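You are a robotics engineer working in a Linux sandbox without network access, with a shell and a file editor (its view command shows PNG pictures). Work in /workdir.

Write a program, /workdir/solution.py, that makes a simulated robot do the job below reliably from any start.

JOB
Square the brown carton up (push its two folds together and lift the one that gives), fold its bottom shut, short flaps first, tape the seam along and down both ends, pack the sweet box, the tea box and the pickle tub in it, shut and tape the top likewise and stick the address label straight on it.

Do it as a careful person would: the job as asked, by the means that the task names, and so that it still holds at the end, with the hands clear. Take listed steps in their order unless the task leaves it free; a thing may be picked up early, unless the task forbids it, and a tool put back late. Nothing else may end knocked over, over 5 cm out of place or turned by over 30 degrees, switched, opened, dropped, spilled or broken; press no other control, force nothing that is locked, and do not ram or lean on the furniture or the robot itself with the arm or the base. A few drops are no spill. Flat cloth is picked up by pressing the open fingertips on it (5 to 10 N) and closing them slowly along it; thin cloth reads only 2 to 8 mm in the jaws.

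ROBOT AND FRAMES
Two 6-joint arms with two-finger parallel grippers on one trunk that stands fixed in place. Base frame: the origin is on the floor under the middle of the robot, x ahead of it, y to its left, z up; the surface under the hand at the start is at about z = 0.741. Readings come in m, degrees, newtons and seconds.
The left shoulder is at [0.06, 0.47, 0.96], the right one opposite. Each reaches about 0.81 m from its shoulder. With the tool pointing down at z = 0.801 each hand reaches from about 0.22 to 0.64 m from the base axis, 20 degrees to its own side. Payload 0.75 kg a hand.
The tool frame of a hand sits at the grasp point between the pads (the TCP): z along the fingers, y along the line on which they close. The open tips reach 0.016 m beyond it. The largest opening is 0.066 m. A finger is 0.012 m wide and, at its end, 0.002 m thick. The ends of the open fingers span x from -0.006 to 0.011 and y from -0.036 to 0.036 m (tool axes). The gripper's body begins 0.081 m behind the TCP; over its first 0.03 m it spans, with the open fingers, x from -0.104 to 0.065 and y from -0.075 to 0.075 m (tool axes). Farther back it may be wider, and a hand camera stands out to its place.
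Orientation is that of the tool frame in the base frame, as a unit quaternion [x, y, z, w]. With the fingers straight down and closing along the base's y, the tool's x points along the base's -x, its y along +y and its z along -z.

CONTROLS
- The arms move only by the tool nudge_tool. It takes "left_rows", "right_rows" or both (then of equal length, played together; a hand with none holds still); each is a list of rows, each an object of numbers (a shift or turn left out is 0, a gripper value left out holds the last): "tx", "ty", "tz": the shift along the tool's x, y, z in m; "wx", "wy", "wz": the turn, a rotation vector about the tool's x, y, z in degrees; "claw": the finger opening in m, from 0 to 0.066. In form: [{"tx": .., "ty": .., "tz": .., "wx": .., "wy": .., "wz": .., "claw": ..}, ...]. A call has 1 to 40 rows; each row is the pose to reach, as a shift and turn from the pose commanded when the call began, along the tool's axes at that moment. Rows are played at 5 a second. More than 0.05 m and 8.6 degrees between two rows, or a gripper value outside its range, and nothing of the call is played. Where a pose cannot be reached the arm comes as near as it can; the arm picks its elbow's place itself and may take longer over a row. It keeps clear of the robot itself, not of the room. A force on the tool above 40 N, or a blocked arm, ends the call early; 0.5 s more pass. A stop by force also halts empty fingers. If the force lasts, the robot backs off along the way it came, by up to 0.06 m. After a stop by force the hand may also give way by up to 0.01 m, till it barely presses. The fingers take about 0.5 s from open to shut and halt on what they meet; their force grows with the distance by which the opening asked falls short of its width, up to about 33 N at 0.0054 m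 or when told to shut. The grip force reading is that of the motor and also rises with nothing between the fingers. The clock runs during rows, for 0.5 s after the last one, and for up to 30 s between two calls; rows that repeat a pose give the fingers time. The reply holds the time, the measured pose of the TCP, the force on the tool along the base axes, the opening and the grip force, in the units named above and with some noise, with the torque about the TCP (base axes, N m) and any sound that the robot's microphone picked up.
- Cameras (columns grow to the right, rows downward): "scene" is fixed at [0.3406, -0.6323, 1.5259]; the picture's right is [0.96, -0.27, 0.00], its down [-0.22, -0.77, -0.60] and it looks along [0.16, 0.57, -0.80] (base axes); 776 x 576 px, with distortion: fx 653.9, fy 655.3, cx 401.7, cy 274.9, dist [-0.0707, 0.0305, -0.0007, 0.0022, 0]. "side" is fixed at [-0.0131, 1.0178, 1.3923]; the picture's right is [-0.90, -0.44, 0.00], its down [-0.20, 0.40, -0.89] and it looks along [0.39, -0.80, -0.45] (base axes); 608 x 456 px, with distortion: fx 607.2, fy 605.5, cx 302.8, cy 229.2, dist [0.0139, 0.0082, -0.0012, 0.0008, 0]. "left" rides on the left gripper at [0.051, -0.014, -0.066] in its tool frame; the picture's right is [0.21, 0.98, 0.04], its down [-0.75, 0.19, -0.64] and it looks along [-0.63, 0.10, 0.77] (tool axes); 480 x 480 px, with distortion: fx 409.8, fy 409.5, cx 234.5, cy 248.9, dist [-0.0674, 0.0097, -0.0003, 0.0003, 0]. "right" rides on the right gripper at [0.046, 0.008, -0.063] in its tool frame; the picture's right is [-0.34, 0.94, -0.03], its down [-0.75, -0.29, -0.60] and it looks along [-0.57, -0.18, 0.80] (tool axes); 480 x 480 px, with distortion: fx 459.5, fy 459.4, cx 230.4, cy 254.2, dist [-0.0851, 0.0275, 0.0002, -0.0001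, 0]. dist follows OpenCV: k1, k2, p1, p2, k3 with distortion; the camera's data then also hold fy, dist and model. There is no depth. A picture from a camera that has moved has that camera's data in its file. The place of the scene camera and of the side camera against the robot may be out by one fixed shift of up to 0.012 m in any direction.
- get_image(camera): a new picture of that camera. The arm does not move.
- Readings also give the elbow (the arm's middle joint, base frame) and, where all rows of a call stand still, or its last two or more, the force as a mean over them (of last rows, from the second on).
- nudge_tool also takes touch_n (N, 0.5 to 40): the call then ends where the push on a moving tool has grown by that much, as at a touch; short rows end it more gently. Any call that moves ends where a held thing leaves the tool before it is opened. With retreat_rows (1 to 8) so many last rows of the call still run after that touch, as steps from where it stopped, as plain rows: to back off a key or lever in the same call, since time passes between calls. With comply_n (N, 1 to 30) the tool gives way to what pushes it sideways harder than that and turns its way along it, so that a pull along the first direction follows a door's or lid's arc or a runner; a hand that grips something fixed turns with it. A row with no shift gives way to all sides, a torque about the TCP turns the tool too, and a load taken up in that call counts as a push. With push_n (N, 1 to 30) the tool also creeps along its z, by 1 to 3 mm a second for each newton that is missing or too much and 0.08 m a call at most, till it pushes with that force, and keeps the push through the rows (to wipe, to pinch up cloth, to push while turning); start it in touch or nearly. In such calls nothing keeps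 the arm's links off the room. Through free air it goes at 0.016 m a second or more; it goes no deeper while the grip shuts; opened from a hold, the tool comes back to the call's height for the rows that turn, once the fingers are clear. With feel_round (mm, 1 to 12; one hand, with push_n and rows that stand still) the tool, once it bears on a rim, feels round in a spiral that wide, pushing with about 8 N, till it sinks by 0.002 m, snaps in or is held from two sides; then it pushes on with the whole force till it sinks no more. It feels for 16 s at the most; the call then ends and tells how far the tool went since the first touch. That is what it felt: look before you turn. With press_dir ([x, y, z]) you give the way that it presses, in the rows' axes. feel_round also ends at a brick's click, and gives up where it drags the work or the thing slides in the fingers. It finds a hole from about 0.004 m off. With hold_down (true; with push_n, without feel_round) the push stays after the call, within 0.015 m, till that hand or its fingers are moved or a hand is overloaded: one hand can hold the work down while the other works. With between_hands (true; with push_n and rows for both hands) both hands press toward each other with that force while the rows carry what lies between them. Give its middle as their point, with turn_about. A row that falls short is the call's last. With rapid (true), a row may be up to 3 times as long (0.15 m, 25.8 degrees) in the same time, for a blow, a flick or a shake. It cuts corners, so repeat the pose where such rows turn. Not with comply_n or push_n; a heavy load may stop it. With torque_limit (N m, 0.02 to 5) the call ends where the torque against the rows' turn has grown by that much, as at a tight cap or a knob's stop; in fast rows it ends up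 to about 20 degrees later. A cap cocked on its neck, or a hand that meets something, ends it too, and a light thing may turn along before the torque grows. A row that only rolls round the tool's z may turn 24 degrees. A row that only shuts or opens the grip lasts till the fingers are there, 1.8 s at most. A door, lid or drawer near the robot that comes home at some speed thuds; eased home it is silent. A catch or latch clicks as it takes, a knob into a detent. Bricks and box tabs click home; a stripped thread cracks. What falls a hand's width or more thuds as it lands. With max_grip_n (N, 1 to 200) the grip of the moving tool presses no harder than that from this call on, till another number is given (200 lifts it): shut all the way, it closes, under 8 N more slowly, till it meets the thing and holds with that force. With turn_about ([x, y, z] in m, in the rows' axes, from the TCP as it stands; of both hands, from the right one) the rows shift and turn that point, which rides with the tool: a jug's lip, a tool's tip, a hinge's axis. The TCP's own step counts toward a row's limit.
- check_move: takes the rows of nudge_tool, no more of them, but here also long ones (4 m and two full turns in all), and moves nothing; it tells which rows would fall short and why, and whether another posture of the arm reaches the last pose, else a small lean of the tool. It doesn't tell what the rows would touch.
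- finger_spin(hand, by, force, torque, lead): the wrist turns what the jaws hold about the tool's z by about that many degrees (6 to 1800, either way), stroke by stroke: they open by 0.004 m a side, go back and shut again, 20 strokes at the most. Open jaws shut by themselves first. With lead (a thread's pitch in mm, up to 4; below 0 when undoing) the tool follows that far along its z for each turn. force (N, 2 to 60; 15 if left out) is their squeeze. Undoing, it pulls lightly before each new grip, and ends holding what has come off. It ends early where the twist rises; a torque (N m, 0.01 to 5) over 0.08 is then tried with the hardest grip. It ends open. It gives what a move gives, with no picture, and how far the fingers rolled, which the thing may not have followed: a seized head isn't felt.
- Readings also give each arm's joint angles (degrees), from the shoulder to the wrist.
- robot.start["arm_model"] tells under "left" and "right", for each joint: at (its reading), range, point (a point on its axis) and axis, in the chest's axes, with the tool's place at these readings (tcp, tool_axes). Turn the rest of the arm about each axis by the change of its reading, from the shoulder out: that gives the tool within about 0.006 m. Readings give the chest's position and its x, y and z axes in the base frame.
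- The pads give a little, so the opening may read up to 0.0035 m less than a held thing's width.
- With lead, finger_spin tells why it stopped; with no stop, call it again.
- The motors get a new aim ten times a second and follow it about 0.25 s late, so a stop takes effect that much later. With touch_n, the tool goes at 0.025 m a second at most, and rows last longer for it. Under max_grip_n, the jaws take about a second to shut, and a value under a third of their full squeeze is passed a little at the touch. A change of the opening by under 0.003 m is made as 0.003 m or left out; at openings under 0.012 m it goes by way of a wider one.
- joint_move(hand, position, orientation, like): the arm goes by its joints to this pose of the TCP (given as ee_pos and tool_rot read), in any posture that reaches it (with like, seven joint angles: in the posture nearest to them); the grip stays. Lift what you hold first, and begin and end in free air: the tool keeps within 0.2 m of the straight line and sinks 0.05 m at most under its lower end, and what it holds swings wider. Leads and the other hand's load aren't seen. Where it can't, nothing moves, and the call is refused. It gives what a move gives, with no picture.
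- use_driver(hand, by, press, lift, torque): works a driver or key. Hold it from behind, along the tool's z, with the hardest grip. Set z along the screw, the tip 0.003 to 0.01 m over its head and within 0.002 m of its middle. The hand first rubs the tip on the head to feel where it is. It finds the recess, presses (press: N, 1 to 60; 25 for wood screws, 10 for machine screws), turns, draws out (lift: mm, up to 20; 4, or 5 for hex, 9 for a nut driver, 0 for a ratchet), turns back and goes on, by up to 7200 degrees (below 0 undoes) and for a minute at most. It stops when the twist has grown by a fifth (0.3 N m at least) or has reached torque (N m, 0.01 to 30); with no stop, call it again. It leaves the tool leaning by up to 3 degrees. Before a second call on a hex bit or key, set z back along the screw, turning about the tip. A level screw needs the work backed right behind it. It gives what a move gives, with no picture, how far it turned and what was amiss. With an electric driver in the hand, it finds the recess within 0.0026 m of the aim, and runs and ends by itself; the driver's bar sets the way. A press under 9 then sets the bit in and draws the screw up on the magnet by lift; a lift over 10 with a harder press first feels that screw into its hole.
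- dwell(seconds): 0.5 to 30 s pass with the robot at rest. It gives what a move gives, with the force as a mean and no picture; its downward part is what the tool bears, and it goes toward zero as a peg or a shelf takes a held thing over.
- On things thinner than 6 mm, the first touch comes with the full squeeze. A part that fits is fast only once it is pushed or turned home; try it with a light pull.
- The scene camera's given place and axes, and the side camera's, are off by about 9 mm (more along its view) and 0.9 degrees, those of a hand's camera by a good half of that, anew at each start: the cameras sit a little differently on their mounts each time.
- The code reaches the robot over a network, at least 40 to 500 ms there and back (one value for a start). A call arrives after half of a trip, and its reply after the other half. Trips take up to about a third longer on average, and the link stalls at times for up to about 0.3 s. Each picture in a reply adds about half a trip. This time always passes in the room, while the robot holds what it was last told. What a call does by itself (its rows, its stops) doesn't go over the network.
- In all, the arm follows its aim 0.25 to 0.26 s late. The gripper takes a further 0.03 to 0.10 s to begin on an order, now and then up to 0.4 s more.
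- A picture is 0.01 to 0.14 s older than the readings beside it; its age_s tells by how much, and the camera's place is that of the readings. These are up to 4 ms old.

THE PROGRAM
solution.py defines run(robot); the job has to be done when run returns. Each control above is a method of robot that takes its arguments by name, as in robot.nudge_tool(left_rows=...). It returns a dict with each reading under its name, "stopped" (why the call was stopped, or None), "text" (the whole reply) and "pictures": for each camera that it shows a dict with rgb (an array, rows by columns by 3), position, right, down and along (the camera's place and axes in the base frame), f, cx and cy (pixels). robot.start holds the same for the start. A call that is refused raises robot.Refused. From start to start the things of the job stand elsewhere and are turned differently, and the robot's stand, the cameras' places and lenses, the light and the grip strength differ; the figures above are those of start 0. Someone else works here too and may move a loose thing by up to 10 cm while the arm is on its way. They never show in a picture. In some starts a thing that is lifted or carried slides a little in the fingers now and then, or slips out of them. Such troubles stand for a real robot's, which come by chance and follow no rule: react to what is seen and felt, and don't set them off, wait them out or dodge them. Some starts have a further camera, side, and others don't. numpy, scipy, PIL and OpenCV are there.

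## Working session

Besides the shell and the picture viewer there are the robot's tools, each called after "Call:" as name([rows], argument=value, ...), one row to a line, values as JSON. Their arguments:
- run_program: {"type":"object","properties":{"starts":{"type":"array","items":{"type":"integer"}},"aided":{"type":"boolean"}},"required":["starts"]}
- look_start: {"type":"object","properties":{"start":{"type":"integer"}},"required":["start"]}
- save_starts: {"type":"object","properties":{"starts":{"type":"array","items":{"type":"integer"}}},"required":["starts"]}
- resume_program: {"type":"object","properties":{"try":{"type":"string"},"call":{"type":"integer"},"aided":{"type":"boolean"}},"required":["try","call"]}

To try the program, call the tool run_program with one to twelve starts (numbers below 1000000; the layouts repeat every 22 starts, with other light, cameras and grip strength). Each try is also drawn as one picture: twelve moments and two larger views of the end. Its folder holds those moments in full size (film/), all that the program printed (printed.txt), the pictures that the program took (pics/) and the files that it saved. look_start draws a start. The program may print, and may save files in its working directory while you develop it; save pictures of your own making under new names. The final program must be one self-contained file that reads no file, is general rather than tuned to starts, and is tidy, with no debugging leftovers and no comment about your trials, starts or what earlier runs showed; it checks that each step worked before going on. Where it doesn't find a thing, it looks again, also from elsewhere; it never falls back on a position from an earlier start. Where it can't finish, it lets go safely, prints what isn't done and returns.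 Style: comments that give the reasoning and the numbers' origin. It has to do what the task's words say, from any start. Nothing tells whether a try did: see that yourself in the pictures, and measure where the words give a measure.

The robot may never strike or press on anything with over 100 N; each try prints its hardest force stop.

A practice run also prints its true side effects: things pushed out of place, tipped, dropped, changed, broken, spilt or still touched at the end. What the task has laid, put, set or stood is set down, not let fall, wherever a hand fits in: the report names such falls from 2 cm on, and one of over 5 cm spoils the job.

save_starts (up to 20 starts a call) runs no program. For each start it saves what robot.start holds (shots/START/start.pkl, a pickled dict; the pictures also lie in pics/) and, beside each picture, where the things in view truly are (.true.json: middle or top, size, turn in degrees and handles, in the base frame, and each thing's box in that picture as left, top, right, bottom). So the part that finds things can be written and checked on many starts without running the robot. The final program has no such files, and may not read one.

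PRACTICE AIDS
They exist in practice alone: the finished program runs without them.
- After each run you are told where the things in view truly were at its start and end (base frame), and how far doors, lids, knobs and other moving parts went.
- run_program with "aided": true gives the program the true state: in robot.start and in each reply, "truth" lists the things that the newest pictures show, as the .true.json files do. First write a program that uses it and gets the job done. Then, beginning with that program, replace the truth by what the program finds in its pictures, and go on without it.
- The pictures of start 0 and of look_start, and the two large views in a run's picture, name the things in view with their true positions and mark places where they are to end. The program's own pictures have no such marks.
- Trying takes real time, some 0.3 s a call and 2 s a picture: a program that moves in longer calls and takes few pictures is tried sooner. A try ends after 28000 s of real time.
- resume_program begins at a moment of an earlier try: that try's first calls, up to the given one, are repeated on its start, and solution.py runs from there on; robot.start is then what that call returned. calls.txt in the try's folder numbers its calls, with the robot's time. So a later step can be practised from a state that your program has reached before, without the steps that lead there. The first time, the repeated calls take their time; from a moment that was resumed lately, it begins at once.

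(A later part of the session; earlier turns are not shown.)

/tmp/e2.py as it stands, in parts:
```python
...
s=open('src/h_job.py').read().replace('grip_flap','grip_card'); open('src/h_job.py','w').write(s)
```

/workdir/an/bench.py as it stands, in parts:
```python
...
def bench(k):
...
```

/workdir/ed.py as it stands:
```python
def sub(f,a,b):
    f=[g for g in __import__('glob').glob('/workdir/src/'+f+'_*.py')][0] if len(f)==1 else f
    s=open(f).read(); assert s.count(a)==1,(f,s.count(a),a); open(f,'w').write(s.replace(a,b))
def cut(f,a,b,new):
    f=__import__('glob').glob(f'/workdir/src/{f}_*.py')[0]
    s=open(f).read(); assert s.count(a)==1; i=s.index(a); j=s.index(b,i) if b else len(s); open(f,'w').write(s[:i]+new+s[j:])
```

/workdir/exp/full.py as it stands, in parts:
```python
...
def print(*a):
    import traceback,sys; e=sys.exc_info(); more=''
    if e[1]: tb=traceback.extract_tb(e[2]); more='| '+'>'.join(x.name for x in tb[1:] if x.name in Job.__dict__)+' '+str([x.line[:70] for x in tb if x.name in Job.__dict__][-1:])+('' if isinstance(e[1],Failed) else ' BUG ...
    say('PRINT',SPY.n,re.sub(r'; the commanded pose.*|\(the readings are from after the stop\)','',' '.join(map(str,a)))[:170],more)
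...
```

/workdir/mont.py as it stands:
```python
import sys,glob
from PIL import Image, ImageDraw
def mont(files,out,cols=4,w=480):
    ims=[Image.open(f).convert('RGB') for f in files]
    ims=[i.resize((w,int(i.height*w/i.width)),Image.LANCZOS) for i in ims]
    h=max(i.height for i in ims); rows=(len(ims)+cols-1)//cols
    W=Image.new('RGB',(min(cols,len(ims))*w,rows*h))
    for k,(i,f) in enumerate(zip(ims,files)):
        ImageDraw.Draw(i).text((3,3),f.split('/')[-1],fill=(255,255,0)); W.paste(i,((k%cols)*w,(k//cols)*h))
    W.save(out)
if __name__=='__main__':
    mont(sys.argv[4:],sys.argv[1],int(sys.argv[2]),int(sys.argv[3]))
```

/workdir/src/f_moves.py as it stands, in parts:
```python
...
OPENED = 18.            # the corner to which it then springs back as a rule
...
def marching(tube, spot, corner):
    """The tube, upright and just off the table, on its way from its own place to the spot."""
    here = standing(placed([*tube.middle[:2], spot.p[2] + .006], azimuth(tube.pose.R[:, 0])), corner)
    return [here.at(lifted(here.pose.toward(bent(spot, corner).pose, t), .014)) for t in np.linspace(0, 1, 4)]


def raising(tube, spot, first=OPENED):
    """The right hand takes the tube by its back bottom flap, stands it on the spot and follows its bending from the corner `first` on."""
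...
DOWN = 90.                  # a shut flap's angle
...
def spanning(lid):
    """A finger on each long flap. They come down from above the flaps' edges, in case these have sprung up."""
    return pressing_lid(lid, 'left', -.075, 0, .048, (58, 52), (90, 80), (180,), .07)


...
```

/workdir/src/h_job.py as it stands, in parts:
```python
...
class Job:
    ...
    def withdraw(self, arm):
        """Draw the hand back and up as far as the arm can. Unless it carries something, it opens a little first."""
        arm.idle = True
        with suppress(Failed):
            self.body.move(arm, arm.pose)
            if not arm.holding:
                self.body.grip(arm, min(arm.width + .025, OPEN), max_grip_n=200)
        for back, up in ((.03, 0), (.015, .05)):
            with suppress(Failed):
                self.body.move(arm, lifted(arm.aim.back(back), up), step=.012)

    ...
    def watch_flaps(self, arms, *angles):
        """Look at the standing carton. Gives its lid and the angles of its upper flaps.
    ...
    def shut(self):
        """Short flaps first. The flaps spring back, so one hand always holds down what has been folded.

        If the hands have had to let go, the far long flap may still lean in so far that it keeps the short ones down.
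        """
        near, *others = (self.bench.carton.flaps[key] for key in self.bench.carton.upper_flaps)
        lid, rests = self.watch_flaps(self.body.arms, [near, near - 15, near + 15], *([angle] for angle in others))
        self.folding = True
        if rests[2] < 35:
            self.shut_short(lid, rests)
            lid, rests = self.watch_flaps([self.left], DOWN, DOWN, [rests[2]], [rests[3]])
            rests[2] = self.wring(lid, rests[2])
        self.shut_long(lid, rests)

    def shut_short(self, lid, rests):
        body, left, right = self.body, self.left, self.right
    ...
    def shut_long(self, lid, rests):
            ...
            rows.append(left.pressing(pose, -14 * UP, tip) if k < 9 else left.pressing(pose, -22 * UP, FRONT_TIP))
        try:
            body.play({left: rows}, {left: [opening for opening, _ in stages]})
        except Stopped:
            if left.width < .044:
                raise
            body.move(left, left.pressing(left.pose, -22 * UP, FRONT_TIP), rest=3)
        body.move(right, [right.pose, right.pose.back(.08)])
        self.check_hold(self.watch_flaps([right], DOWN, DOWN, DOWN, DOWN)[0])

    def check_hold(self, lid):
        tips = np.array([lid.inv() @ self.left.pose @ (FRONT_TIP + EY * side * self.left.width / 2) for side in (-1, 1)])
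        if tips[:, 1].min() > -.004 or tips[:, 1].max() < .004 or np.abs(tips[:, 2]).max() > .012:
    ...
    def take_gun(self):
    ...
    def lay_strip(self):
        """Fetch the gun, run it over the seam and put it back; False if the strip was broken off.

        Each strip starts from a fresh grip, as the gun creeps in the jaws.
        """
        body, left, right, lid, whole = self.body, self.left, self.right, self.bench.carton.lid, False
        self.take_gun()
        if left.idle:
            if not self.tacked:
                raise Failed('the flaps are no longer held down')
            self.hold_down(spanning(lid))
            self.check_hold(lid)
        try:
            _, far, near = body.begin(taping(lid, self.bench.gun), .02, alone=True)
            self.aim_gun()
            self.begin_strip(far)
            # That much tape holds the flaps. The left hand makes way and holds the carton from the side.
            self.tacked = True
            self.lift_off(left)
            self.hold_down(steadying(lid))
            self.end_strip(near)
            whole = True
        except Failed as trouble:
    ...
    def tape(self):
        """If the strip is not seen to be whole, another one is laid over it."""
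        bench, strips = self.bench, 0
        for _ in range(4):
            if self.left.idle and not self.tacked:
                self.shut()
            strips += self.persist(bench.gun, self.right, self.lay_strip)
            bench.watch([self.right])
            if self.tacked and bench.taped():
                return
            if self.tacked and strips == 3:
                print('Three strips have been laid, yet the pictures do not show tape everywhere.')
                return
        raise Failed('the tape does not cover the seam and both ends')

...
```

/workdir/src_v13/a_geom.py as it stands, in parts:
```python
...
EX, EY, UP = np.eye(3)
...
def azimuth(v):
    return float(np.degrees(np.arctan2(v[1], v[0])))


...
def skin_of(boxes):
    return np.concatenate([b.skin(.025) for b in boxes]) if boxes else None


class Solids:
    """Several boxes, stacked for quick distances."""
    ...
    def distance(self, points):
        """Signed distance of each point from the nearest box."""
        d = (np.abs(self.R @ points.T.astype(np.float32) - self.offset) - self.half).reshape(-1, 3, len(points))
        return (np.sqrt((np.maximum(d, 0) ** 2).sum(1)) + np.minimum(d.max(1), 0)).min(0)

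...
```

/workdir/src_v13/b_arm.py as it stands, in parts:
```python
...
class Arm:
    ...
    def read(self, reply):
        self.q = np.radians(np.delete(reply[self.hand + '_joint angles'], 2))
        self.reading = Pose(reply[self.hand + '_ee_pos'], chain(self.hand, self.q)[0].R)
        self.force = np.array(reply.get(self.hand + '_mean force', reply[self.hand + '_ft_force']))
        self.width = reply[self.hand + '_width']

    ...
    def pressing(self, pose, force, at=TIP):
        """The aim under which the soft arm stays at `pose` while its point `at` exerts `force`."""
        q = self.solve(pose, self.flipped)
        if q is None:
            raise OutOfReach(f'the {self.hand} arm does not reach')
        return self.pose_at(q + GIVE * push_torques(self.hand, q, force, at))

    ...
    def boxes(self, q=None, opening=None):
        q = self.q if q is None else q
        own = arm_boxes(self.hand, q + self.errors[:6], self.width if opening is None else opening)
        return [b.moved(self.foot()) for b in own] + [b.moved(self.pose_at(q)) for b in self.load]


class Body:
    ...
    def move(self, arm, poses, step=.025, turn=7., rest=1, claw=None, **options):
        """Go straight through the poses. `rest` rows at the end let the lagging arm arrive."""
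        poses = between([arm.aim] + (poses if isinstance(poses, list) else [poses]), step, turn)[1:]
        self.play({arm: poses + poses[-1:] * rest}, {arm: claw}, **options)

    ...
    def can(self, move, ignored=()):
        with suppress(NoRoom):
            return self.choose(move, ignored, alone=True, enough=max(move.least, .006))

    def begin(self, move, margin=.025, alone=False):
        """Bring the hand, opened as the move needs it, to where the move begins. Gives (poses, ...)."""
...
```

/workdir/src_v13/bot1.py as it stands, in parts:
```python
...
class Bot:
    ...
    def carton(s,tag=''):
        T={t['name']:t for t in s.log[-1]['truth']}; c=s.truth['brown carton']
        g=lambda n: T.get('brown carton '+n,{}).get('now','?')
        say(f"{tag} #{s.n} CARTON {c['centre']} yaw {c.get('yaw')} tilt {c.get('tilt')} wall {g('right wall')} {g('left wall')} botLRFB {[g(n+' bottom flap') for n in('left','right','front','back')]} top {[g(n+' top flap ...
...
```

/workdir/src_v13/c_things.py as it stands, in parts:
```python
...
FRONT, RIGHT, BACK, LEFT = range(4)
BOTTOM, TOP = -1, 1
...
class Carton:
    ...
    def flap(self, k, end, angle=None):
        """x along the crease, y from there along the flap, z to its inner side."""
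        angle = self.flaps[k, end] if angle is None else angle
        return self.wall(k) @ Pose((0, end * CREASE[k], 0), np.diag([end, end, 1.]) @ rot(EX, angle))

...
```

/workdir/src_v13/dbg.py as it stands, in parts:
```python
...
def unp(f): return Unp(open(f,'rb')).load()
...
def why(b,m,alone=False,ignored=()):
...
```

```bash
cd /workdir; cat > /tmp/e.py <<'E'
from ed import sub, cut
cut('h','''        body, left, right, lid, whole = self.body''','''        try:
            _, far, near''','''        body, left, right, whole = self.body, self.left, self.right, False
        if left.idle:
            self.span()
        self.take_gun()
        lid = self.bench.carton.lid
''')
sub('h','''            if self.left.idle and not self.tacked:
                self.shut()
''','')
sub('h','''        self.check_hold(self.watch_flaps([right], DOWN, DOWN, DOWN, DOWN)[0])

    def check_hold(self, lid):
''','''        self.check_hold()

    def hold_down(self, move):
        (_, hold), = self.body.begin(move, .015)
        self.body.move(self.left, [hold, self.left.pressing(hold, -18 * UP)], step=.01)

    def span(self):
        self.hold_down(spanning(self.bench.carton.lid))
        self.check_hold()

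    def check_hold(self):
        lid, _ = self.watch_flaps([self.right], DOWN, DOWN, DOWN, DOWN)
''')
sub('h','''        arm.idle = True

    def hold_down(self, move):
        (_, hold), = self.body.begin(move, .015)
        self.body.move(self.left, [hold, self.left.pressing(hold, -18 * UP)], step=.01)
''','''        arm.idle = True
''')
sub('h','''        self.shut_long(lid, rests)

''','''        if rests[3] < 35:
            self.shut_long(lid, rests)
        else:
            self.span()

''')
sub('h','If the hands have had to let go, the far long flap may still lean in so far that it keeps the short ones down.','If the hands have had to let go, a long flap that has been folded still leans in so far that it keeps the short ones down.')
sub('f','"""A finger on each long flap. They come down from above the flaps\' edges, in case these have sprung up."""','"""A finger on each long flap. They come from so high that they also shut flaps that have sprung up again."""')
E
./py /tmp/e.py; sed -n '/-- packing the sweet/,/-- packing the pickle/p' runs/077_start73/log.txt | cut -c1-220; sed -n '/-- opening/,/-- squaring/p' runs/077_start75/log.txt | cut -c1-200;  sed -n '/-- planning/,$p' runs/077_start74/log.txt | cut -c1-200 | head -40
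```

```text
-- packing the sweet box
share 409 pink 0.98 39 49 
packed 426 sweet box True
== CK s11 #426 t=775.7
-- packing the tea box
PRINT 426 Trouble with packing the tea box: the left arm finds no room for its move | pack>persist>put_in ['dip = body.choose(packing(lid, good, place), alone=True)[2]']
track #435 v3 3s share 0.57 moved [0,1,0] -0 corner 90 flaps [-42,-46,-2,0] | ERR [0,0,0] 0.0 true corner 89 tilt 0 flaps [-42,-45,-1,0]
PRINT 435 Trouble with packing the tea box: the left arm finds no room for its move | pack>persist>put_in ['dip = body.choose(packing(lid, good, place), alone=True)[2]']
track #444 v3 3s share 0.54 moved [0,0,0] 0 corner 90 flaps [-42,-47,-2,1] | ERR [1,0,-1] 0.3 true corner 89 tilt 0 flaps [-42,-45,-1,0]
share 450 green 0.74 37 49 
packed 467 tea box True
== CK s12 #467 t=840.8
-- packing the pickle tub
-- opening the carton
track #145 v3 1s share 0.87 moved [1,2,0] 0 corner 2 flaps [] | ERR [0,0,0] 0.0 true corner 2 tilt 0 flaps []
track #167 v3 1s share 0.88 moved [1,-16,0] -2 corner 2 flaps [] | ERR [0,0,0] -0.1 true corner 2 tilt 0 flaps []
track #189 v3 1s share 0.85 moved [-6,25,0] -2 corner 2 flaps [] | ERR [0,0,-1] -0.2 true corner 2 tilt 0 flaps []
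WHY no free way for the left arm
WHY left opt14 f1 gap 0.016 to trunk at 1/2 p=[540,47,745]
PRINT 190 Trouble with opening the carton: no free way for the left arm | open_carton>squeeze ['(_, stop), = body.begin(stopping(flat))']
track #203 v3 1s share 0.83 moved [0,0,0] 0 corner 2 flaps [] | ERR [0,0,-1] -0.1 true corner 2 tilt 0 flaps []
track #229 v3 1s share 0.70 moved [-1,8,21] -0 corner 18 flaps [] | ERR [0,0,-1] 0.0 true corner 18 tilt 0 flaps []
== CK s4 #229 t=429.2
-- squaring it up
-- planning where to work
spot #94 tape gun False
spot #98 tape gun True ERR [-5,3] 0
bottom [340,-60,-18] bend [380,-40,-65] flat [360,-160,-87] fill [360,20,-10] top [320,-160,-55]
== CK s2 #113 t=156.9
-- making room
confirm #116 sweet box True ERR [3,-3] -0
share 119 pink 0.94 32 49 
share 137 green 1.0 34 49 
REFUSED joint_move it found no way there; nothing moved
REFUSED joint_move it found no way there; nothing moved
share 158 yellow 0.63 37 49 
== CK s3 #171 t=270.1
-- opening the carton
TEXT 177 ["left hand out of reach, approached as far as the arm can: row 6 (row 6: the arm would meet the robot's body; short by 0.005 m and 0.0 degrees)"]
PRINT 177 Trouble with opening the carton: a move was stopped: left hand out of reach, approached as far as the arm can | open_carton>drag ['body.move_both({arm: [way[1], arm.pressing(way[1], -10 * UP
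TEXT 179 ["right hand out of reach, approached as far as the arm can: row 1 (row 1: the arm can't take that pose from this posture; short by 0.0 m and 3.0 degrees)"]
track #196 v3 1s share 0.79 moved [-17,31,0] -2 corner 2 flaps [] | ERR [0,0,0] -0.2 true corner 2 tilt 0 flaps []
track #208 v2 0s share 0.75 moved [1,-5,0] 1 corner 2 flaps [] | ERR [1,0,0] -0.2 true corner 2 tilt 0 flaps []
track #229 v3 1s share 0.61 moved [-1,8,20] -0 corner 17 flaps [] | ERR [1,-1,0] -0.1 true corner 18 tilt 0 flaps []
== CK s4 #229 t=367.2
-- squaring it up
track #249 v3 1s share 0.14 | ERR [102,42,62] -2.1 true corner 10 tilt 68 flaps []
track #256 v3 9s share 0.13 | ERR [102,42,62] -2.0 true corner 10 tilt 68 flaps []
track #263 v3 9s share 0.16 | ERR [102,42,62] -2.0 true corner 10 tilt 68 flaps []
PRINT 263 Trouble with squaring it up: the carton is not to be seen as it should be | square>rear ['self.bench.watch(body.arms, .03, corners=(4, 30))']
track #272 v3 5s share 0.14 | ERR [101,42,62] -2.0 true corner 10 tilt 68 flaps [-6,0,-0,-0]
track #279 v3 47s share 0.17 | ERR [101,42,62] -2.1 true corner 10 tilt 68 flaps [-6,0,-0,-0]
track #286 v3 46s share 0.21 | ERR [101,42,62] -2.0 true corner 10 tilt 68 flaps [-6,0,-0,-0]
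PRINT 286 Trouble with squaring it up: the carton is not to be seen as it should be | look_again ['bench.watch(arms, .03, corners=(90, 90) if carton.upper == TOP else (1']
track #295 v3 5s share 0.14 | ERR [100,42,62] -2.0 true corner 10 tilt 68 flaps [-6,0,-0,-0]
track #302 v3 48s share 0.16 | ERR [100,42,62] -2.2 true corner 10 tilt 68 flaps [-6,0,-0,-0]
track #309 v3 47s share 0.20 | ERR [100,42,62] -2.1 true corner 10 tilt 68 flaps [-6,0,-0,-0]
PRINT 309 Trouble with squaring it up: the carton is not to be seen as it should be | look_again ['bench.watch(arms, .03, corners=(90, 90) if carton.upper == TOP else (1']
track #318 v3 5s share 0.13 | ERR [99,42,62] -2.1 true corner 10 tilt 68 flaps [-6,0,-0,-0]
track #325 v3 45s share 0.17 | ERR [99,42,62] -2.1 true corner 10 tilt 68 flaps [-6,0,-0,-0]
track #332 v3 41s share 0.19 | ERR [99,42,62] -2.1 true corner 10 tilt 68 flaps [-6,0,-0,-0]
PRINT 332 Trouble with squaring it up: the carton is not to be seen as it should be | look_again ['bench.watch(arms, .03, corners=(90, 90) if carton.upper == TOP else (1']
EXC gave up
real 1253
```

```bash
cd /workdir; ./py an/calls.py 077_start74/ 229 246 | cut -c1-170; grep -n "def raising" -B14 -A44 src/f_moves.py | cut -d- -f2- | cut -c1-200; python3 mont.py v/a.png 3 520 runs/077_start74/p/229* runs/077_start74/p/249* runs/077_start74/p/24[4-8]_l*
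```

```text
229 g scene C[351,-83,743] y-86 t0 w18 [0,0,0,0]  
230 n r4 [256,-267,990] F[4,0,0] w46 C[351,-83,743] y-86 t0 w18 [0,0,0,0]  
231 j r0 [361,-300,919] F[-4,2,2] w46 C[351,-83,743] y-86 t0 w18 [0,0,0,0]  
232 j r0 [387,-350,834] F[1,1,1] w46 C[351,-83,743] y-86 t0 w18 [0,0,0,0]  
233 n r8 [384,-313,783] F[0,-1,0] w46 C[351,-83,743] y-86 t0 w18 [0,0,0,0]  
234 n r8 [384,-316,819] F[-2,1,3] w14 C[352,-85,749] y-86 t3 w21 [0,0,0,0]  
235 n r4 [384,-316,819] F[-2,1,1] w7 C[351,-78,764] y-86 t11 w2 [0,0,0,0]  
236 n r33 [477,-244,873] F[-4,-8,-1] w10 C[343,-33,870] y-60 t79 w2 [0,0,-24,0]  
237 n r5 [474,-237,855] F[1,-3,4] w9 C[337,-29,865] y-59 t80 w2 [0,0,-22,0]  
238 n r10 [469,-229,852] F[1,-1,2] w46 C[320,-31,861] y-62 t72 w12 [0,0,-9,0]  
239 n r7 [487,-271,901] F[-2,1,-3] w46 C[265,-57,800] y-70 t23 w10 [0,?,-6,?]  
240 j l0 [331,54,1107] F[0,0,-4] w66 C[265,-57,800] y-70 t23 w10 [0,0,?,0]  
241 d C[265,-57,800] y-70 t23 w10 [0,0,?,0]  
242 g left C[265,-57,800] y-70 t23 w10 [0,0,?,0]  
243 j l0 [316,451,1150] F[3,0,3] w66 C[265,-57,800] y-70 t23 w? [?,0,?,0]  
244 n r4 [488,-271,904] F[0,0,-3] w66 C[265,-57,800] y-70 t23 w? [?,0,?,0]  
245 j r0 [586,-319,1035] F[7,1,0] w66 C[265,-57,800] y-70 t23 w? [?,0,?,0]  
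246 j r0 [309,-201,1107] F[2,4,1] w66 C[266,-57,800] y-70 t23 w10 [0,0,-6,0]  


def holding_tube(spot, roll, slant):
    """The right hand's hold on the back bottom flap, in that flap's axes. It slants so as to reach farther."""
    flap = bent(spot, OPENED).flap(BACK, BOTTOM)
    return flap.inv() @ Pose(flap @ [0, .063, 0], pointing(-flap.R[:, 2], 90, roll) @ rot(EY, -slant * np.sign(roll)))


def marching(tube, spot, corner):
    """The tube, upright and just off the table, on its way from its own place to the spot."""
    here = standing(placed([*tube.middle[:2], spot.p[2] + .006], azimuth(tube.pose.R[:, 0])), corner)
    return [here.at(lifted(here.pose.toward(bent(spot, corner).pose, t), .014)) for t in np.linspace(0, 1, 4)]


92:def raising(tube, spot, first=OPENED):
    """The right hand takes the tube by its back bottom flap, stands it on the spot and follows its bending from the corner `first` on."""
    options = []
    for roll, slant, dip in itertools.product((90, -90), (35, 50, 20, 0), (35, 45)):
        hold = holding_tube(spot, roll, slant)
        way = [bent(spot, corner).flap(BACK, BOTTOM) @ hold for corner in np.linspace(first, OVERBENT, 6)]
        if tube:
            flap, march = tube.flap(BACK, BOTTOM), [shape.flap(BACK, BOTTOM) @ hold for shape in marching(tube, spot, first)]
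            # The gripper is too wide to come level to a flap so near the table as that of the lying tube.
            take = flap @ hold if tube.stands else Pose(flap @ [0, .063, -.003], pointing(tube.pose.R[:, 1], dip, roll) @ rot(EY, -slant * np.sign(roll)))
            rise = [Pose(take.p + (march[0].p - take.p) * [t, t, sind(90 * t)], take.toward(march[0], t).R) for t in np.arange(0, 1, .2)]
            way = [take.shifted(height * UP - .035 * tube.pose.R[:, 1]) for height in (.06, 0)] + rise + march + way
        options.append((abs(slant - 35) * 3e-4 + (dip - 35) * 8e-4, way, hold))
    return Move('right', .04, options, CARD)


def rearing(tube, spot):
    """Where the trunk bars the way to that flap, the hand first takes the lying tube by its right fold and stands it on the spot."""
    flat, along, options = tube.at(tube.pose, FLAT.corner), unit(level(tube.pose.R[:, 0])), []
    march = [shape.pose for shape in marching(flat, spot, flat.corner)]
    for roll, slant, dip in itertools.product((90, -90), (30, 45, 15, 0), (27, 35)):
        take, pinch, hold = (Pose(point - .015 * along, pointing(-along, angle, roll) @ rot(EY, slant * np.sign(roll)))
                             for point, angle in ((tube.edge(2) - .002 * UP, dip), (flat.edge(2) + .07 * UP, 14), (flat.edge(2), 0)))
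        way = [pose @ flat.pose.inv() @ hold for pose in (lifted(flat.pose, .14), *march, lifted(march[-1], -.021))]
        options.append((abs(slant - 30) * 2e-4 + dip * 4e-4,
                        [take.shifted(.04 * along + height * UP) for height in (.05, 0)] + [take, pinch, *way, way[-1].back(.07)]))
    return Move('right', .046, options, CARD)


def pushing_wall(tube, dip, roll, gap=0.):
    """Shut fingers on the left wall, near the left fold, pointing at the other fold but for 15 degrees."""
    return with_tip(tube.wall(LEFT) @ [.05, -.015, -BOARD - gap], pointing(rot(UP, -15) @ (tube.edge(2) - tube.edge(0)), dip, roll))


def bending(spot, corner=OPENED):
    options = []
    for dip, roll in itertools.product((14, 25), (0, 180)):
        way = [pushing_wall(bent(spot, c), dip, roll) for c in np.linspace(corner, OVERBENT, 6)]
        options.append((dip * 2e-4 + roll * 1e-5, [pushing_wall(bent(spot, corner), dip, roll, .045), *way], (dip, roll)))
    return Move('left', 0., options, CARD)


def carrying(carton, goal, hand, walls, lift):
    """A hand takes the open carton by the upright flap of one of these walls and sets it down as `goal`."""
    options = []Traceback (most recent call last):
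  File "/workdir/mont.py", line 12, in <module>
    mont(sys.argv[4:],sys.argv[1],int(sys.argv[2]),int(sys.argv[3]))
    ~~~~^^^^^^^^^^^^^^^^^^^^^^^^^^^^^^^^^^^^^^^^^^^^^^^^^^^^^^^^^^^^
  File "/workdir/mont.py", line 4, in mont
    ims=[Image.open(f).convert('RGB') for f in files]
         ~~~~~~~~~~^^^
    fp = builtins.open(filename, "rb")
FileNotFoundError: [Errno 2] No such file or directory: 'runs/077_start74/p/24[4-8]_l*'
```

View /workdir/v/a.png

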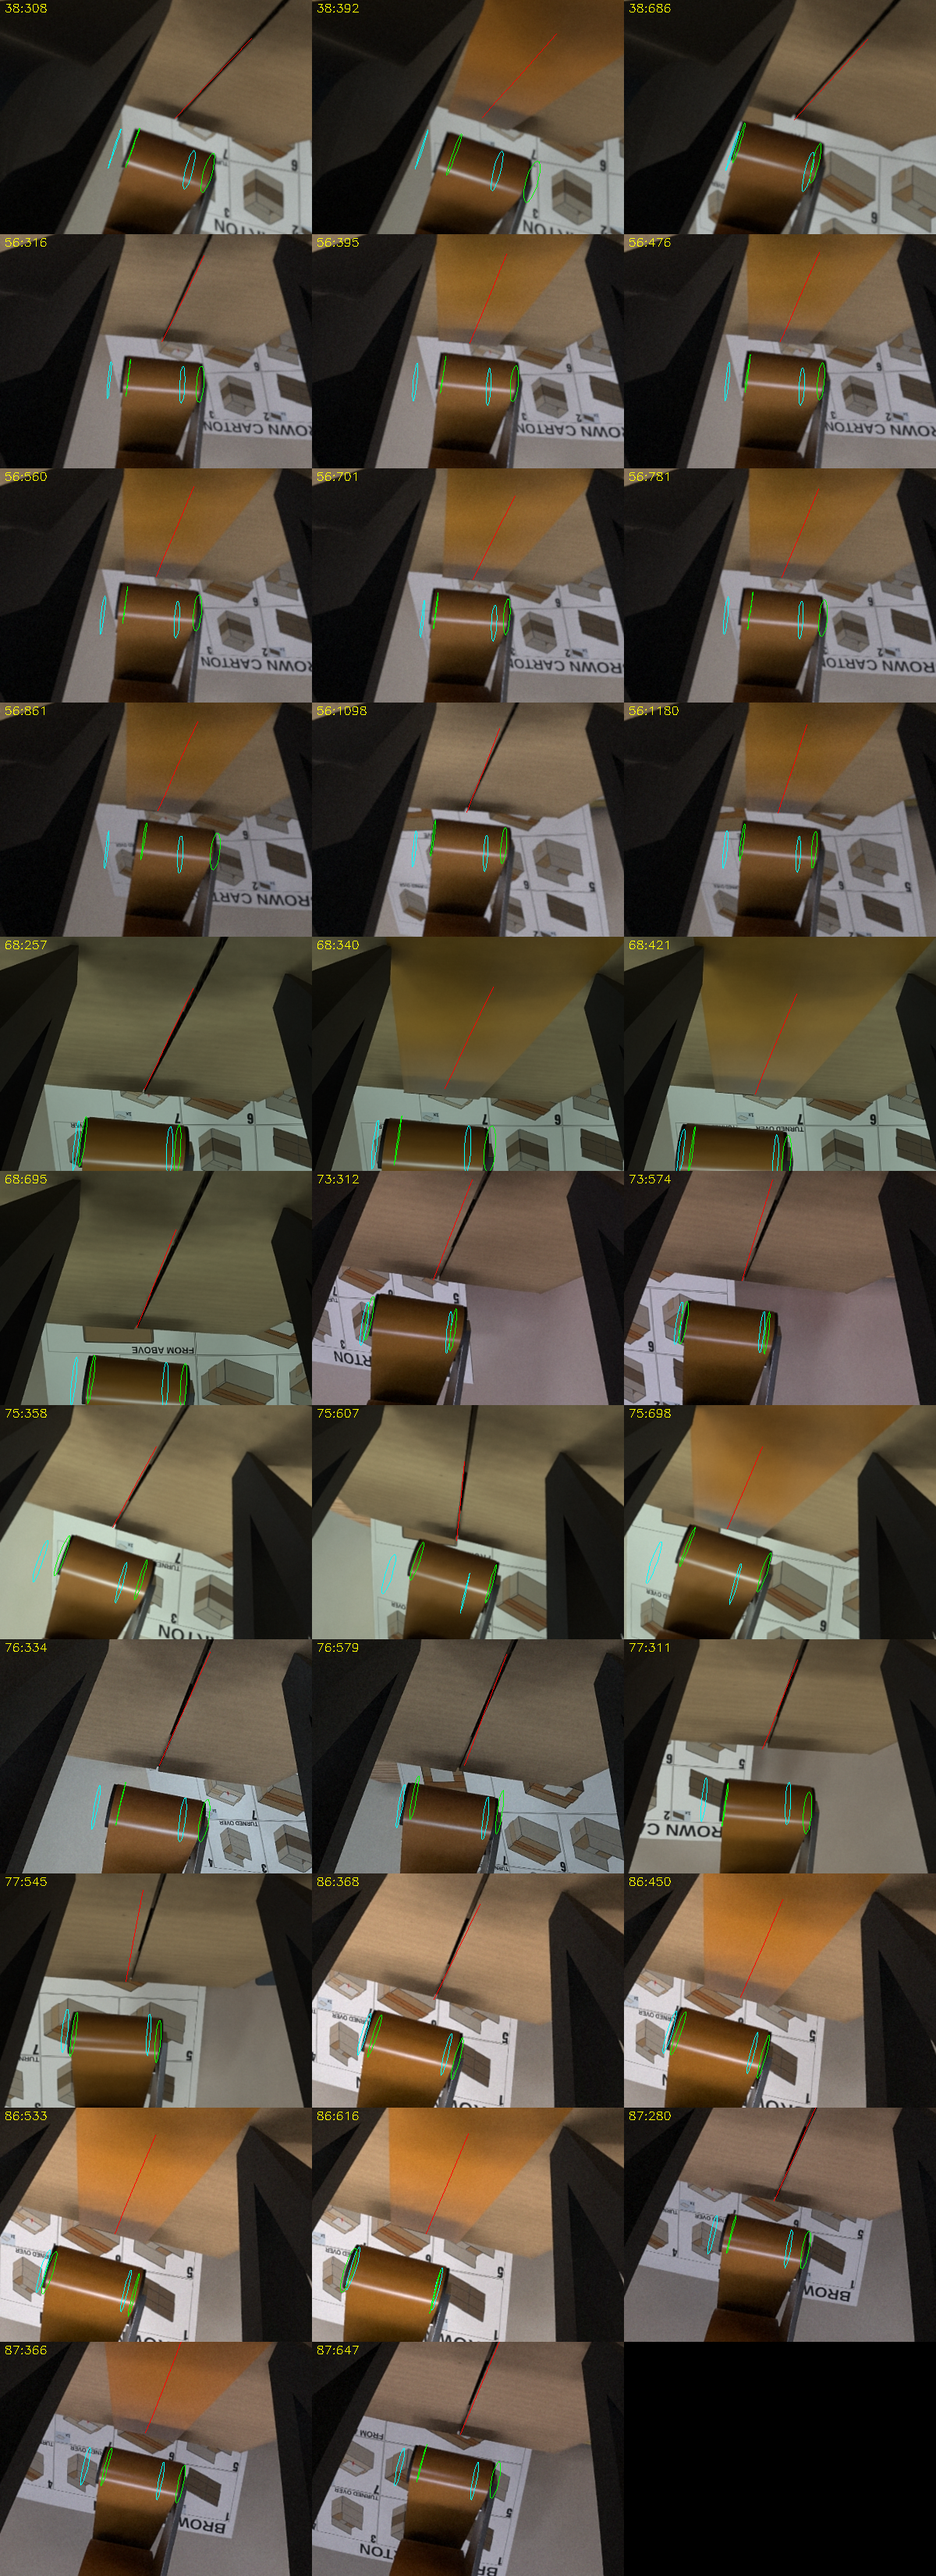

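```bash
cd /workdir; cat src/g_plan.py | sed -n 1,127p | cut -c1-190
```

```text
# ======================================================================== where to work

class Plan:
    """The spots on the table at which the stages of the job are within reach and have room.

    The goods do not count as obstacles: those that are in the way are put aside.
    """

    def __init__(self, bench):
        self.bench, self.body = bench, bench.body
        self.loose = [*CARD, *(good.name for good in bench.goods)]
        self.swept = []             # boxes that the hands and the carton will pass through
        self.offset = np.zeros(3)   # of the grid of spots, in its steps

    def spots(self, x, y, yaw, spans=(.12, .2, 30)):
        """Spots round the given one, the nearest first; a turn of 7.5 degrees counts as 2 cm."""
        steps = np.array([.02, .02, 7.5])
        grid = itertools.product(*(range(-n, n + 1) for n in np.round(spans / steps).astype(int)))
        return [placed((x + dx, y + dy, self.bench.height), yaw + turn) for dx, dy, turn in (sorted(grid, key=norm) + self.offset) * steps]

    def stands_free(self, boxes, overhang, gap):
        points = np.concatenate([box.skin(.04) for box in boxes])
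        return ((self.bench.table.inv() @ points)[:, 0].min() > -overhang
                and self.body.solids(without=['table', *self.loose]).distance(points).min() > gap)

    def check_way(self, shapes):
        if not all(self.stands_free(shape.boxes(), np.inf, .008) for shape in shapes[::-1]):
            raise NoRoom('something is in the way of the carton')

    def trial(self, cartons, moves, overhang, gap):
        """What is swept if the carton takes these shapes and the hands make these moves; None where they cannot."""
        swept = [box for carton in cartons for box in carton.boxes()]
        if not self.stands_free(swept, overhang, gap):
            return None
        self.body.things['carton'] = swept
        try:
            paths = [(move, self.body.choose(move, self.loose[1:], alone=True, enough=.006)[0]) for move in moves]
        except Failed:
            return None
        return lambda: swept + [box for move, path in paths for q in path for box in
                                arm_boxes(move.hand, q, move.opening) + [b.moved(chain(move.hand, q)[0]) for b in move.load]]

    def find(self, what, spots, cartons, moves, overhang, gap=.012):
        """Among the first spots that will do, the one from which the carton may stray farthest."""
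        def forgives(spot, play):
            slips = [placed((x * play, y * play, 0), 0) @ spot @ placed((0, 0, 0), 300 * x * y * play) for x in (1, -1) for y in (1, -1)]
            return not play or all(self.trial(cartons(spot), moves(slip), overhang, gap + play) for slip in slips)

        best, plays = None, [0, .005, .01, .014]
        for spot in itertools.islice(filter(lambda spot: self.trial(cartons(spot), moves(spot), overhang, gap), spots), 30):
            while plays and forgives(spot, plays[0]):
                best, plays = spot, plays[1:]
            if not plays:
                break
        if best is None:
            raise Failed(f'there is no room on the table to {what}')
        self.count = 4 - len(plays)
        self.swept += self.trial(cartons(best), moves(best), overhang, gap)()
        return best

    def shutting(self, lid, rest):
        yield far_short(lid)
        yield steadying(lid)
        yield taping(lid, self.bench.gun)
        yield from (near_short(lid), wringing(lid, rest), far_long(lid, wrung(rest)), near_long(lid, rest))

    def squaring(self, spot):
        yield creasing(bent(spot, 90).lid)
        yield from (raising(None, spot), bending(spot), carrying(bent(spot, 90), standing(self.bottom), 'right', (FRONT, BACK), .014))

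    def opening(self, spot, lifting):
        flat = self.bench.carton
        lying = flat.at(spot @ FLAT_MIDDLE.inv())
        self.check_way(marching(lying, self.bend, OPENED))
        yield from (popping(lying), stopping(lying), lifting(flat.at(lying.pose, OPENED), self.bend))
        yield from (dragging(flat, spot, hand) for hand in SIDE if not lies_at(flat, spot))

    def filling(self, spot):
        carton = standing(spot, upper=TOP)
        self.check_way(tumbling(standing(self.bottom), carton))
        yield from (packing(carton.lid, good, place) for good, place in zip(self.bench.goods, (1, -1, 0)))
        yield from (splaying(carton.lid, hand) for hand in SIDE)
        yield from (turning(standing(self.bottom), carton, hand) for hand in SIDE)

    def finishing(self, spot):
        carton = standing(spot, upper=TOP)
        self.check_way([standing(self.fill.toward(spot, t), upper=TOP) for t in (.25, .5, .75)])
        yield carrying(standing(self.fill, upper=TOP), carton, 'left', (LEFT,), 0)
        yield from self.shutting(carton.lid, -45)
        carton.flaps = dict.fromkeys(carton.flaps, 90.)
        self.body.things['carton'] = carton.boxes()
        yield taking_label(self.bench.label, carton.lid, lambda move: self.body.can(move, self.loose[1:]))

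    def make(self):
        """A spot that suits one stage may leave no room for a later one. Then the next attempt starts from other spots."""
        flat, self.swept = self.bench.carton, []
        try:
            self.find_spots()
        finally:
            self.bench.enter_carton(flat)
            self.offset = self.body.chance.uniform(-1.5, 1.5, 3)
        self.keep_out = Solids([b for b in self.swept if b.pose.p[2] - np.abs(b.pose.R[2]) @ b.half < self.bench.height + .07])

    def find_spots(self):
        """The searches start where both arms reach best, with the seam pointing at the left shoulder."""
        bench, flat = self.bench, self.bench.carton
        x = max(.4, (bench.table @ [0, -bench.table.p[1], 0])[0] + .14)
        self.bottom = self.find('shut the bottom', self.spots(x, -.06, -25), lambda s: [standing(s)], lambda s: self.shutting(standing(s).lid, 0), .02)
        self.bend = self.find('square the carton', self.spots(x, -.06, -65), lambda s: [bent(s, c) for c in (33, 90, 135)], self.squaring, .02)
        for lifting in (raising, rearing):
            with suppress(Failed if lifting is raising else ()):
                self.flat = self.find('open the carton', [flat.pose @ FLAT_MIDDLE] + self.spots(x + .04, -.16, -72),
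                                      lambda s: [flat.at(pose) for pose in sliding(flat, s)[2:]], lambda s: self.opening(s, lifting), .07, .002)
                break
        self.fill = self.find('fill the carton', self.spots(x - .02, -.02, -10), lambda s: [splayed(s)], self.filling, .035, .008)
        self.top = self.find('shut the top', self.spots(x, -.04, -25), lambda s: [standing(s, upper=TOP)], self.finishing, .02)

    def at_hand(self, good, pose):
        """Whether a good that lies so is out of the way, and the left hand can take it while the carton stands to be filled."""
        if self.keep_out.distance(skin_of(good.boxes(pose))).min() < (.012 if pose is good.pose else .02):
            return False
        self.body.things['carton'] = splayed(self.fill.shifted(.01 * EY)).boxes()
        handy = all(self.body.can(taking(good, pose, 'left', dip)) for dip in (78, 66))
        self.bench.enter_carton(self.bench.carton)
        return handy
```

```bash
cd /workdir; cat > an/steep.py <<'E'
from dev import *
import dev,inspect,time
src=open('src/f_moves.py').read(); a=src.index('def raising'); b=src.index('def rearing'); code=src[a:b]
job=unp('runs/077_start74/ck_s4.pkl')[2]
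for dip in(45,50,55,60,65,70,80):
  ok=[]
  for slant in (0,20,35,50,60):
    exec(code.replace('(35, 50, 20, 0), (35, 45)',f'({slant},),({dip},)'),dev.__dict__)
    m=dev.raising(job.bench.carton,job.plan.bend)
    for k,o in enumerate(list(m.options)):
        m.options=[o]
        if job.body.can(m): ok.append((slant,k))
  print(dip,ok)
print(job.bench.table.p,azimuth(job.bench.table.R[:,0]),job.bench.carton.flap(BACK,BOTTOM)@[0,.063,0])
E
./py an/steep.py; ./py an/top2.py 8
```

```text
45 []
50 []
55 []
60 []
65 []
70 []
80 []
[0.28 0.3  0.74] -12.0 [ 0.25 -0.24  0.79]
```

View /workdir/v/a.png

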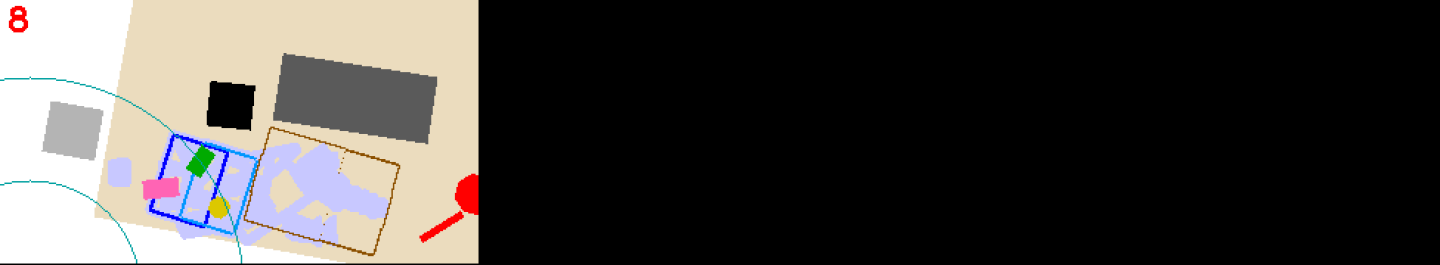

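```bash
cd /workdir; grep -n "WHY" -B14 src/dbg.py | grep -v "^--" | cut -c1-220 | head -40; grep -n "JOINT_LOW\b.*=\|JOINT_HIGH.*=" src/*.py | head -3; grep -n -i "trunk" src/[a-z]_*.py | cut -c1-200
```

```text
84-            if t: A.append(c.flap_box(k,e).pose.p); B.append(t['centre'])
85-    A,B=np.array(A),np.array(B); R=Rotation.align_vectors(B-B.mean(0),A-A.mean(0))[0].as_matrix()
86-    c.pose=Pose(B.mean(0)-R@A.mean(0),R); err=abs(c.pose@A-B).max()
87-    if err>.002: say('model err',err)
88-    b.things['carton']=c.boxes(); b.c=c
89-    return c
90-class Unp(pickle.Unpickler):
91-    def find_class(s,m,n): return globals()[n] if m in('<run_path>','__main__','builtins') and n in globals() else super().find_class(m,n)
92-def unp(f): return Unp(open(f,'rb')).load()
93-_begin=Body.begin
94-def begin_why(self,m,*a,**k):
95-    try: return _begin(self,m,*a,**k)
96-    except NoRoom as e:
97-        import sys
98:        if not QUIET and sys._getframe(1).f_code.co_name!='look': say('WHY',e); why(self,m,k.get('alone'))
100-QUIET=False
101-def why(b,m,alone=False,ignored=()):
102-    out=[]; arm=getattr(b,m.hand); load=skin_of(m.load); far=Solids([Box(Pose(),(9,10),(9,10),(9,10))])
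103-    S={n:Solids(v) for n,v in {**b.things,'trunk':TRUNK,**({} if alone else {'other':b.other(arm).boxes()})}.items() if n not in (*m.ignores,*ignored)}
104-    for j,o in enumerate(m.options):
105-        poses=between(o[1],.04,12.)
106-        for f in(0,1):
107-            path=arm.follow(poses,f)
108-            if path is None:
109-                n=next(n for n in range(len(poses)) if arm.follow(poses[max(n-1,0):n+1],f) is None); q=arm.solve(poses[n],f)
110-                out.append((-1+n/len(poses)*.5,f'opt{j} f{f} reach {n}/{len(poses)} p={I(poses[n].p*1e3)} q={None if q is None else I(np.degrees(q))}'))
111-            else:
112-                g,n,name=min((arm.clearance(q,m.opening,s,far if name in m.touches else s,load),n,name) for n,q in enumerate(path) for name,s in S.items())
113-                out.append((g,f'opt{j} f{f} gap {g:.3f} to {name} at {n}/{len(poses)} p={I(poses[n].p*1e3)}'))
114:    for _,t in sorted(out)[::-1][:1]: say('WHY',arm.hand,t)
src/a_geom.py:192:JOINT_LOW = np.radians([-175, -104, 2, -175, -105, -175])
src/a_geom.py:193:JOINT_HIGH = np.radians([175, 70, 178, 175, 126, 175])
src/a_geom.py:210:TRUNK = [Box(Pose(), (-.4, .18), (-.6, .6), (.77, .835))] + [
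src/b_arm.py:140:        boxes = TRUNK + [b for name, bs in self.things.items() if name not in without for b in bs] + list(extra)
src/b_arm.py:271:        """Fold the arm up over its own side of the trunk, out of the other's way."""
src/d_sight.py:22:        self.robot = Solids(TRUNK + [b for a in body.arms for b in a.boxes()[len(BODY) * (a is arm):]])
src/f_moves.py:109:    """Where the trunk bars the way to that flap, the hand first takes the lying tube by its right fold and stands it on the spot."""
src/h_job.py:513:        """Where the wrist cannot turn to the handle's heading, or the trunk is in the way, the gun is first turned a little."""
```

```bash
cd /workdir; sed -n 194,216p src/a_geom.py | cut -c1-200; cat > an/steep.py <<'E'
from dev import *
import dev,inspect,time
src=open('src/f_moves.py').read(); a=src.index('def raising'); b=src.index('def rearing'); code=src[a:b]
job=unp('runs/077_start74/ck_s4.pkl')[2]
for dip in(45,55,65,75):
  for slant in (0,20,35,50):
    exec(code.replace('(35, 50, 20, 0), (35, 45)',f'({slant},),({dip},)'),dev.__dict__)
    m=dev.raising(job.bench.carton,job.plan.bend)
    for k,o in enumerate(list(m.options)):
        m.options=[o]; print(dip,slant,k,end=' '); why(job.body,m,True)
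E
./py an/steep.py | sed 's/WHY right opt0//'
```

```text
OPEN = .066
TIP = np.array([.0045, 0., .0155])          # middle of the fingers' ends, in tool axes

# The gripper's body in tool axes, measured in pictures: rail, camera, its bracket, the housing on
# the other side (two steps), its bracket, motor, wrist.
BODY = [Box(Pose(), *extents) for extents in (
    ((-.022, .017), (-.076, .076), (-.100, -.076)),
    ((.040, .066), (-.028, .028), (-.096, -.064)),
    ((.015, .050), (-.020, .020), (-.108, -.085)),
    ((-.104, -.060), (-.024, .024), (-.111, -.092)),
    ((-.118, -.060), (-.024, .024), (-.138, -.111)),
    ((-.062, -.020), (-.015, .015), (-.138, -.110)),
    ((-.040, .020), (-.036, .036), (-.138, -.100)),
    ((-.030, .030), (-.040, .040), (-.225, -.138)))]
# A finger as three steps: x range, thickness, z range.
FINGER = (((-.008, .014), .010, (-.003, .016)), ((-.015, .018), .018, (-.021, -.003)), ((-.023, .021), .026, (-.076, -.021)))
TRUNK = [Box(Pose(), (-.4, .18), (-.6, .6), (.77, .835))] + [
    Box(Pose((.06, y, 0.)), (-.06, .08), (-.07, .07), (.83, .98)) for y in (-.47, .47)]


def shoulder(hand):
    return np.array([.06, .47 * SIDE[hand], .96])

45 0 0  f0 reach 19/24 p=[457,-73,987] q=[46,51,23,0,104,-38]
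45 0 1  f1 reach 11/24 p=[363,-229,991] q=[42,1,103,174,-71,-50]
45 20 0  f1 reach 6/24 p=[293,-233,887] q=[50,-10,148,136,-12,173]
45 20 1  f1 reach 6/24 p=[293,-233,887] q=[50,-10,148,136,-12,-7]
45 35 0  f1 gap -0.032 to trunk at 2/24 p=[217,-239,795]
45 35 1  f1 reach 6/24 p=[293,-233,887] q=[38,-10,153,-64,-17,-177]
45 50 0  f1 gap -0.034 to trunk at 2/24 p=[217,-239,795]
45 50 1  f0 gap -0.034 to trunk at 2/24 p=[217,-239,795]
55 0 0  f0 reach 19/24 p=[457,-73,987] q=[46,51,23,0,104,-38]
55 0 1  f1 reach 10/24 p=[349,-230,976] q=[44,-1,108,173,-67,-47]
55 20 0  f1 reach 5/24 p=[280,-234,859] q=[51,-6,150,122,-8,-171]
55 20 1  f1 reach 5/24 p=[280,-234,859] q=[51,-6,150,122,-8,9]
55 35 0  f1 gap -0.032 to trunk at 2/24 p=[217,-239,795]
55 35 1  f1 reach 6/24 p=[293,-233,887] q=[35,-9,150,-95,-20,-144]
55 50 0  f1 gap -0.030 to trunk at 2/24 p=[217,-239,795]
55 50 1  f0 gap -0.032 to trunk at 2/24 p=[217,-239,795]
65 0 0  f0 reach 19/24 p=[457,-73,987] q=[46,51,23,0,104,-38]
65 0 1  f1 reach 9/24 p=[335,-231,962] q=[46,-2,112,173,-64,-45]
65 20 0  f1 reach 1/24 p=[217,-239,825] q=[64,-4,158,71,-12,-108]
65 20 1  f1 reach 1/24 p=[217,-239,825] q=[64,-4,158,71,-12,72]
65 35 0  f1 gap -0.024 to trunk at 2/24 p=[217,-239,795]
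65 35 1  f0 gap -0.027 to trunk at 2/24 p=[217,-239,795]
65 50 0  f1 gap -0.032 to trunk at 2/24 p=[217,-239,795]
65 50 1  f0 gap -0.029 to trunk at 2/24 p=[217,-239,795]
75 0 0  f0 reach 19/24 p=[457,-73,987] q=[46,51,23,0,104,-38]
75 0 1  f1 reach 7/24 p=[307,-233,916] q=[49,-1,121,173,-56,-41]
75 20 0  f0 reach 1/24 p=[217,-239,825] q=[56,-4,154,10,4,-49]
75 20 1  f0 reach 1/24 p=[217,-239,825] q=[56,-4,154,10,4,131]
75 35 0  f1 gap -0.015 to trunk at 2/24 p=[217,-239,795]
75 35 1  f0 gap -0.014 to trunk at 2/24 p=[217,-239,795]
75 50 0  f1 gap -0.025 to trunk at 2/24 p=[217,-239,795]
75 50 1  f0 gap -0.028 to trunk at 2/24 p=[217,-239,795]
```

```bash
cd /workdir; ./py an/calls.py 077_start74/ 235 237 both | cut -c1-170; cat > an/lg.py <<'E'
from dev import *
for d in sorted(glob.glob('runs/07[367]*/ck_s4.pkl')):
    job=unp(d)[2]; c=job.bench.carton; S=Solids(job.left.boxes())
    print(d[5:16],round(1e3*min(S.distance(skin_of(s.boxes())).min() for s in marching(c,job.plan.bend,OPENED))),end='; ')
E
./py an/lg.py
```

```text
235 n l0 [304,-20,990] F[-3,10,-3] w66 r4 [384,-316,819] F[-2,1,1] w7 C[351,-78,764] y-86 t11 w2 [0,0,0,0]  
236 n l0 [308,-17,994] F[-1,6,4] w66 r33 [477,-244,873] F[-4,-8,-1] w10 C[343,-33,870] y-60 t79 w2 [0,0,-24,0]  
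237 n l0 [308,-18,994] F[-1,4,3] w66 r5 [474,-237,855] F[1,-3,4] w9 C[337,-29,865] y-59 t80 w2 [0,0,-22,0]  
073_start25 -5; 073_start26 -8; 073_start27 -7; 073_start33 -8; 073_start35 6; 073_start37 -3; 073_start42 -11; 073_start46 -8; 076_start33 -13; 076_start38 -3; 076_start46 -4; 076_start51 -13; 076_start56 0; 077_start38 -2; 077_start56 -2; 077_start68 -5; 077_start73 3; 077_start74 -3; 077_start75 -8; 077_start76 0; 077_start77 -7; 077_start86 -6; 077_start87 -3; 
```

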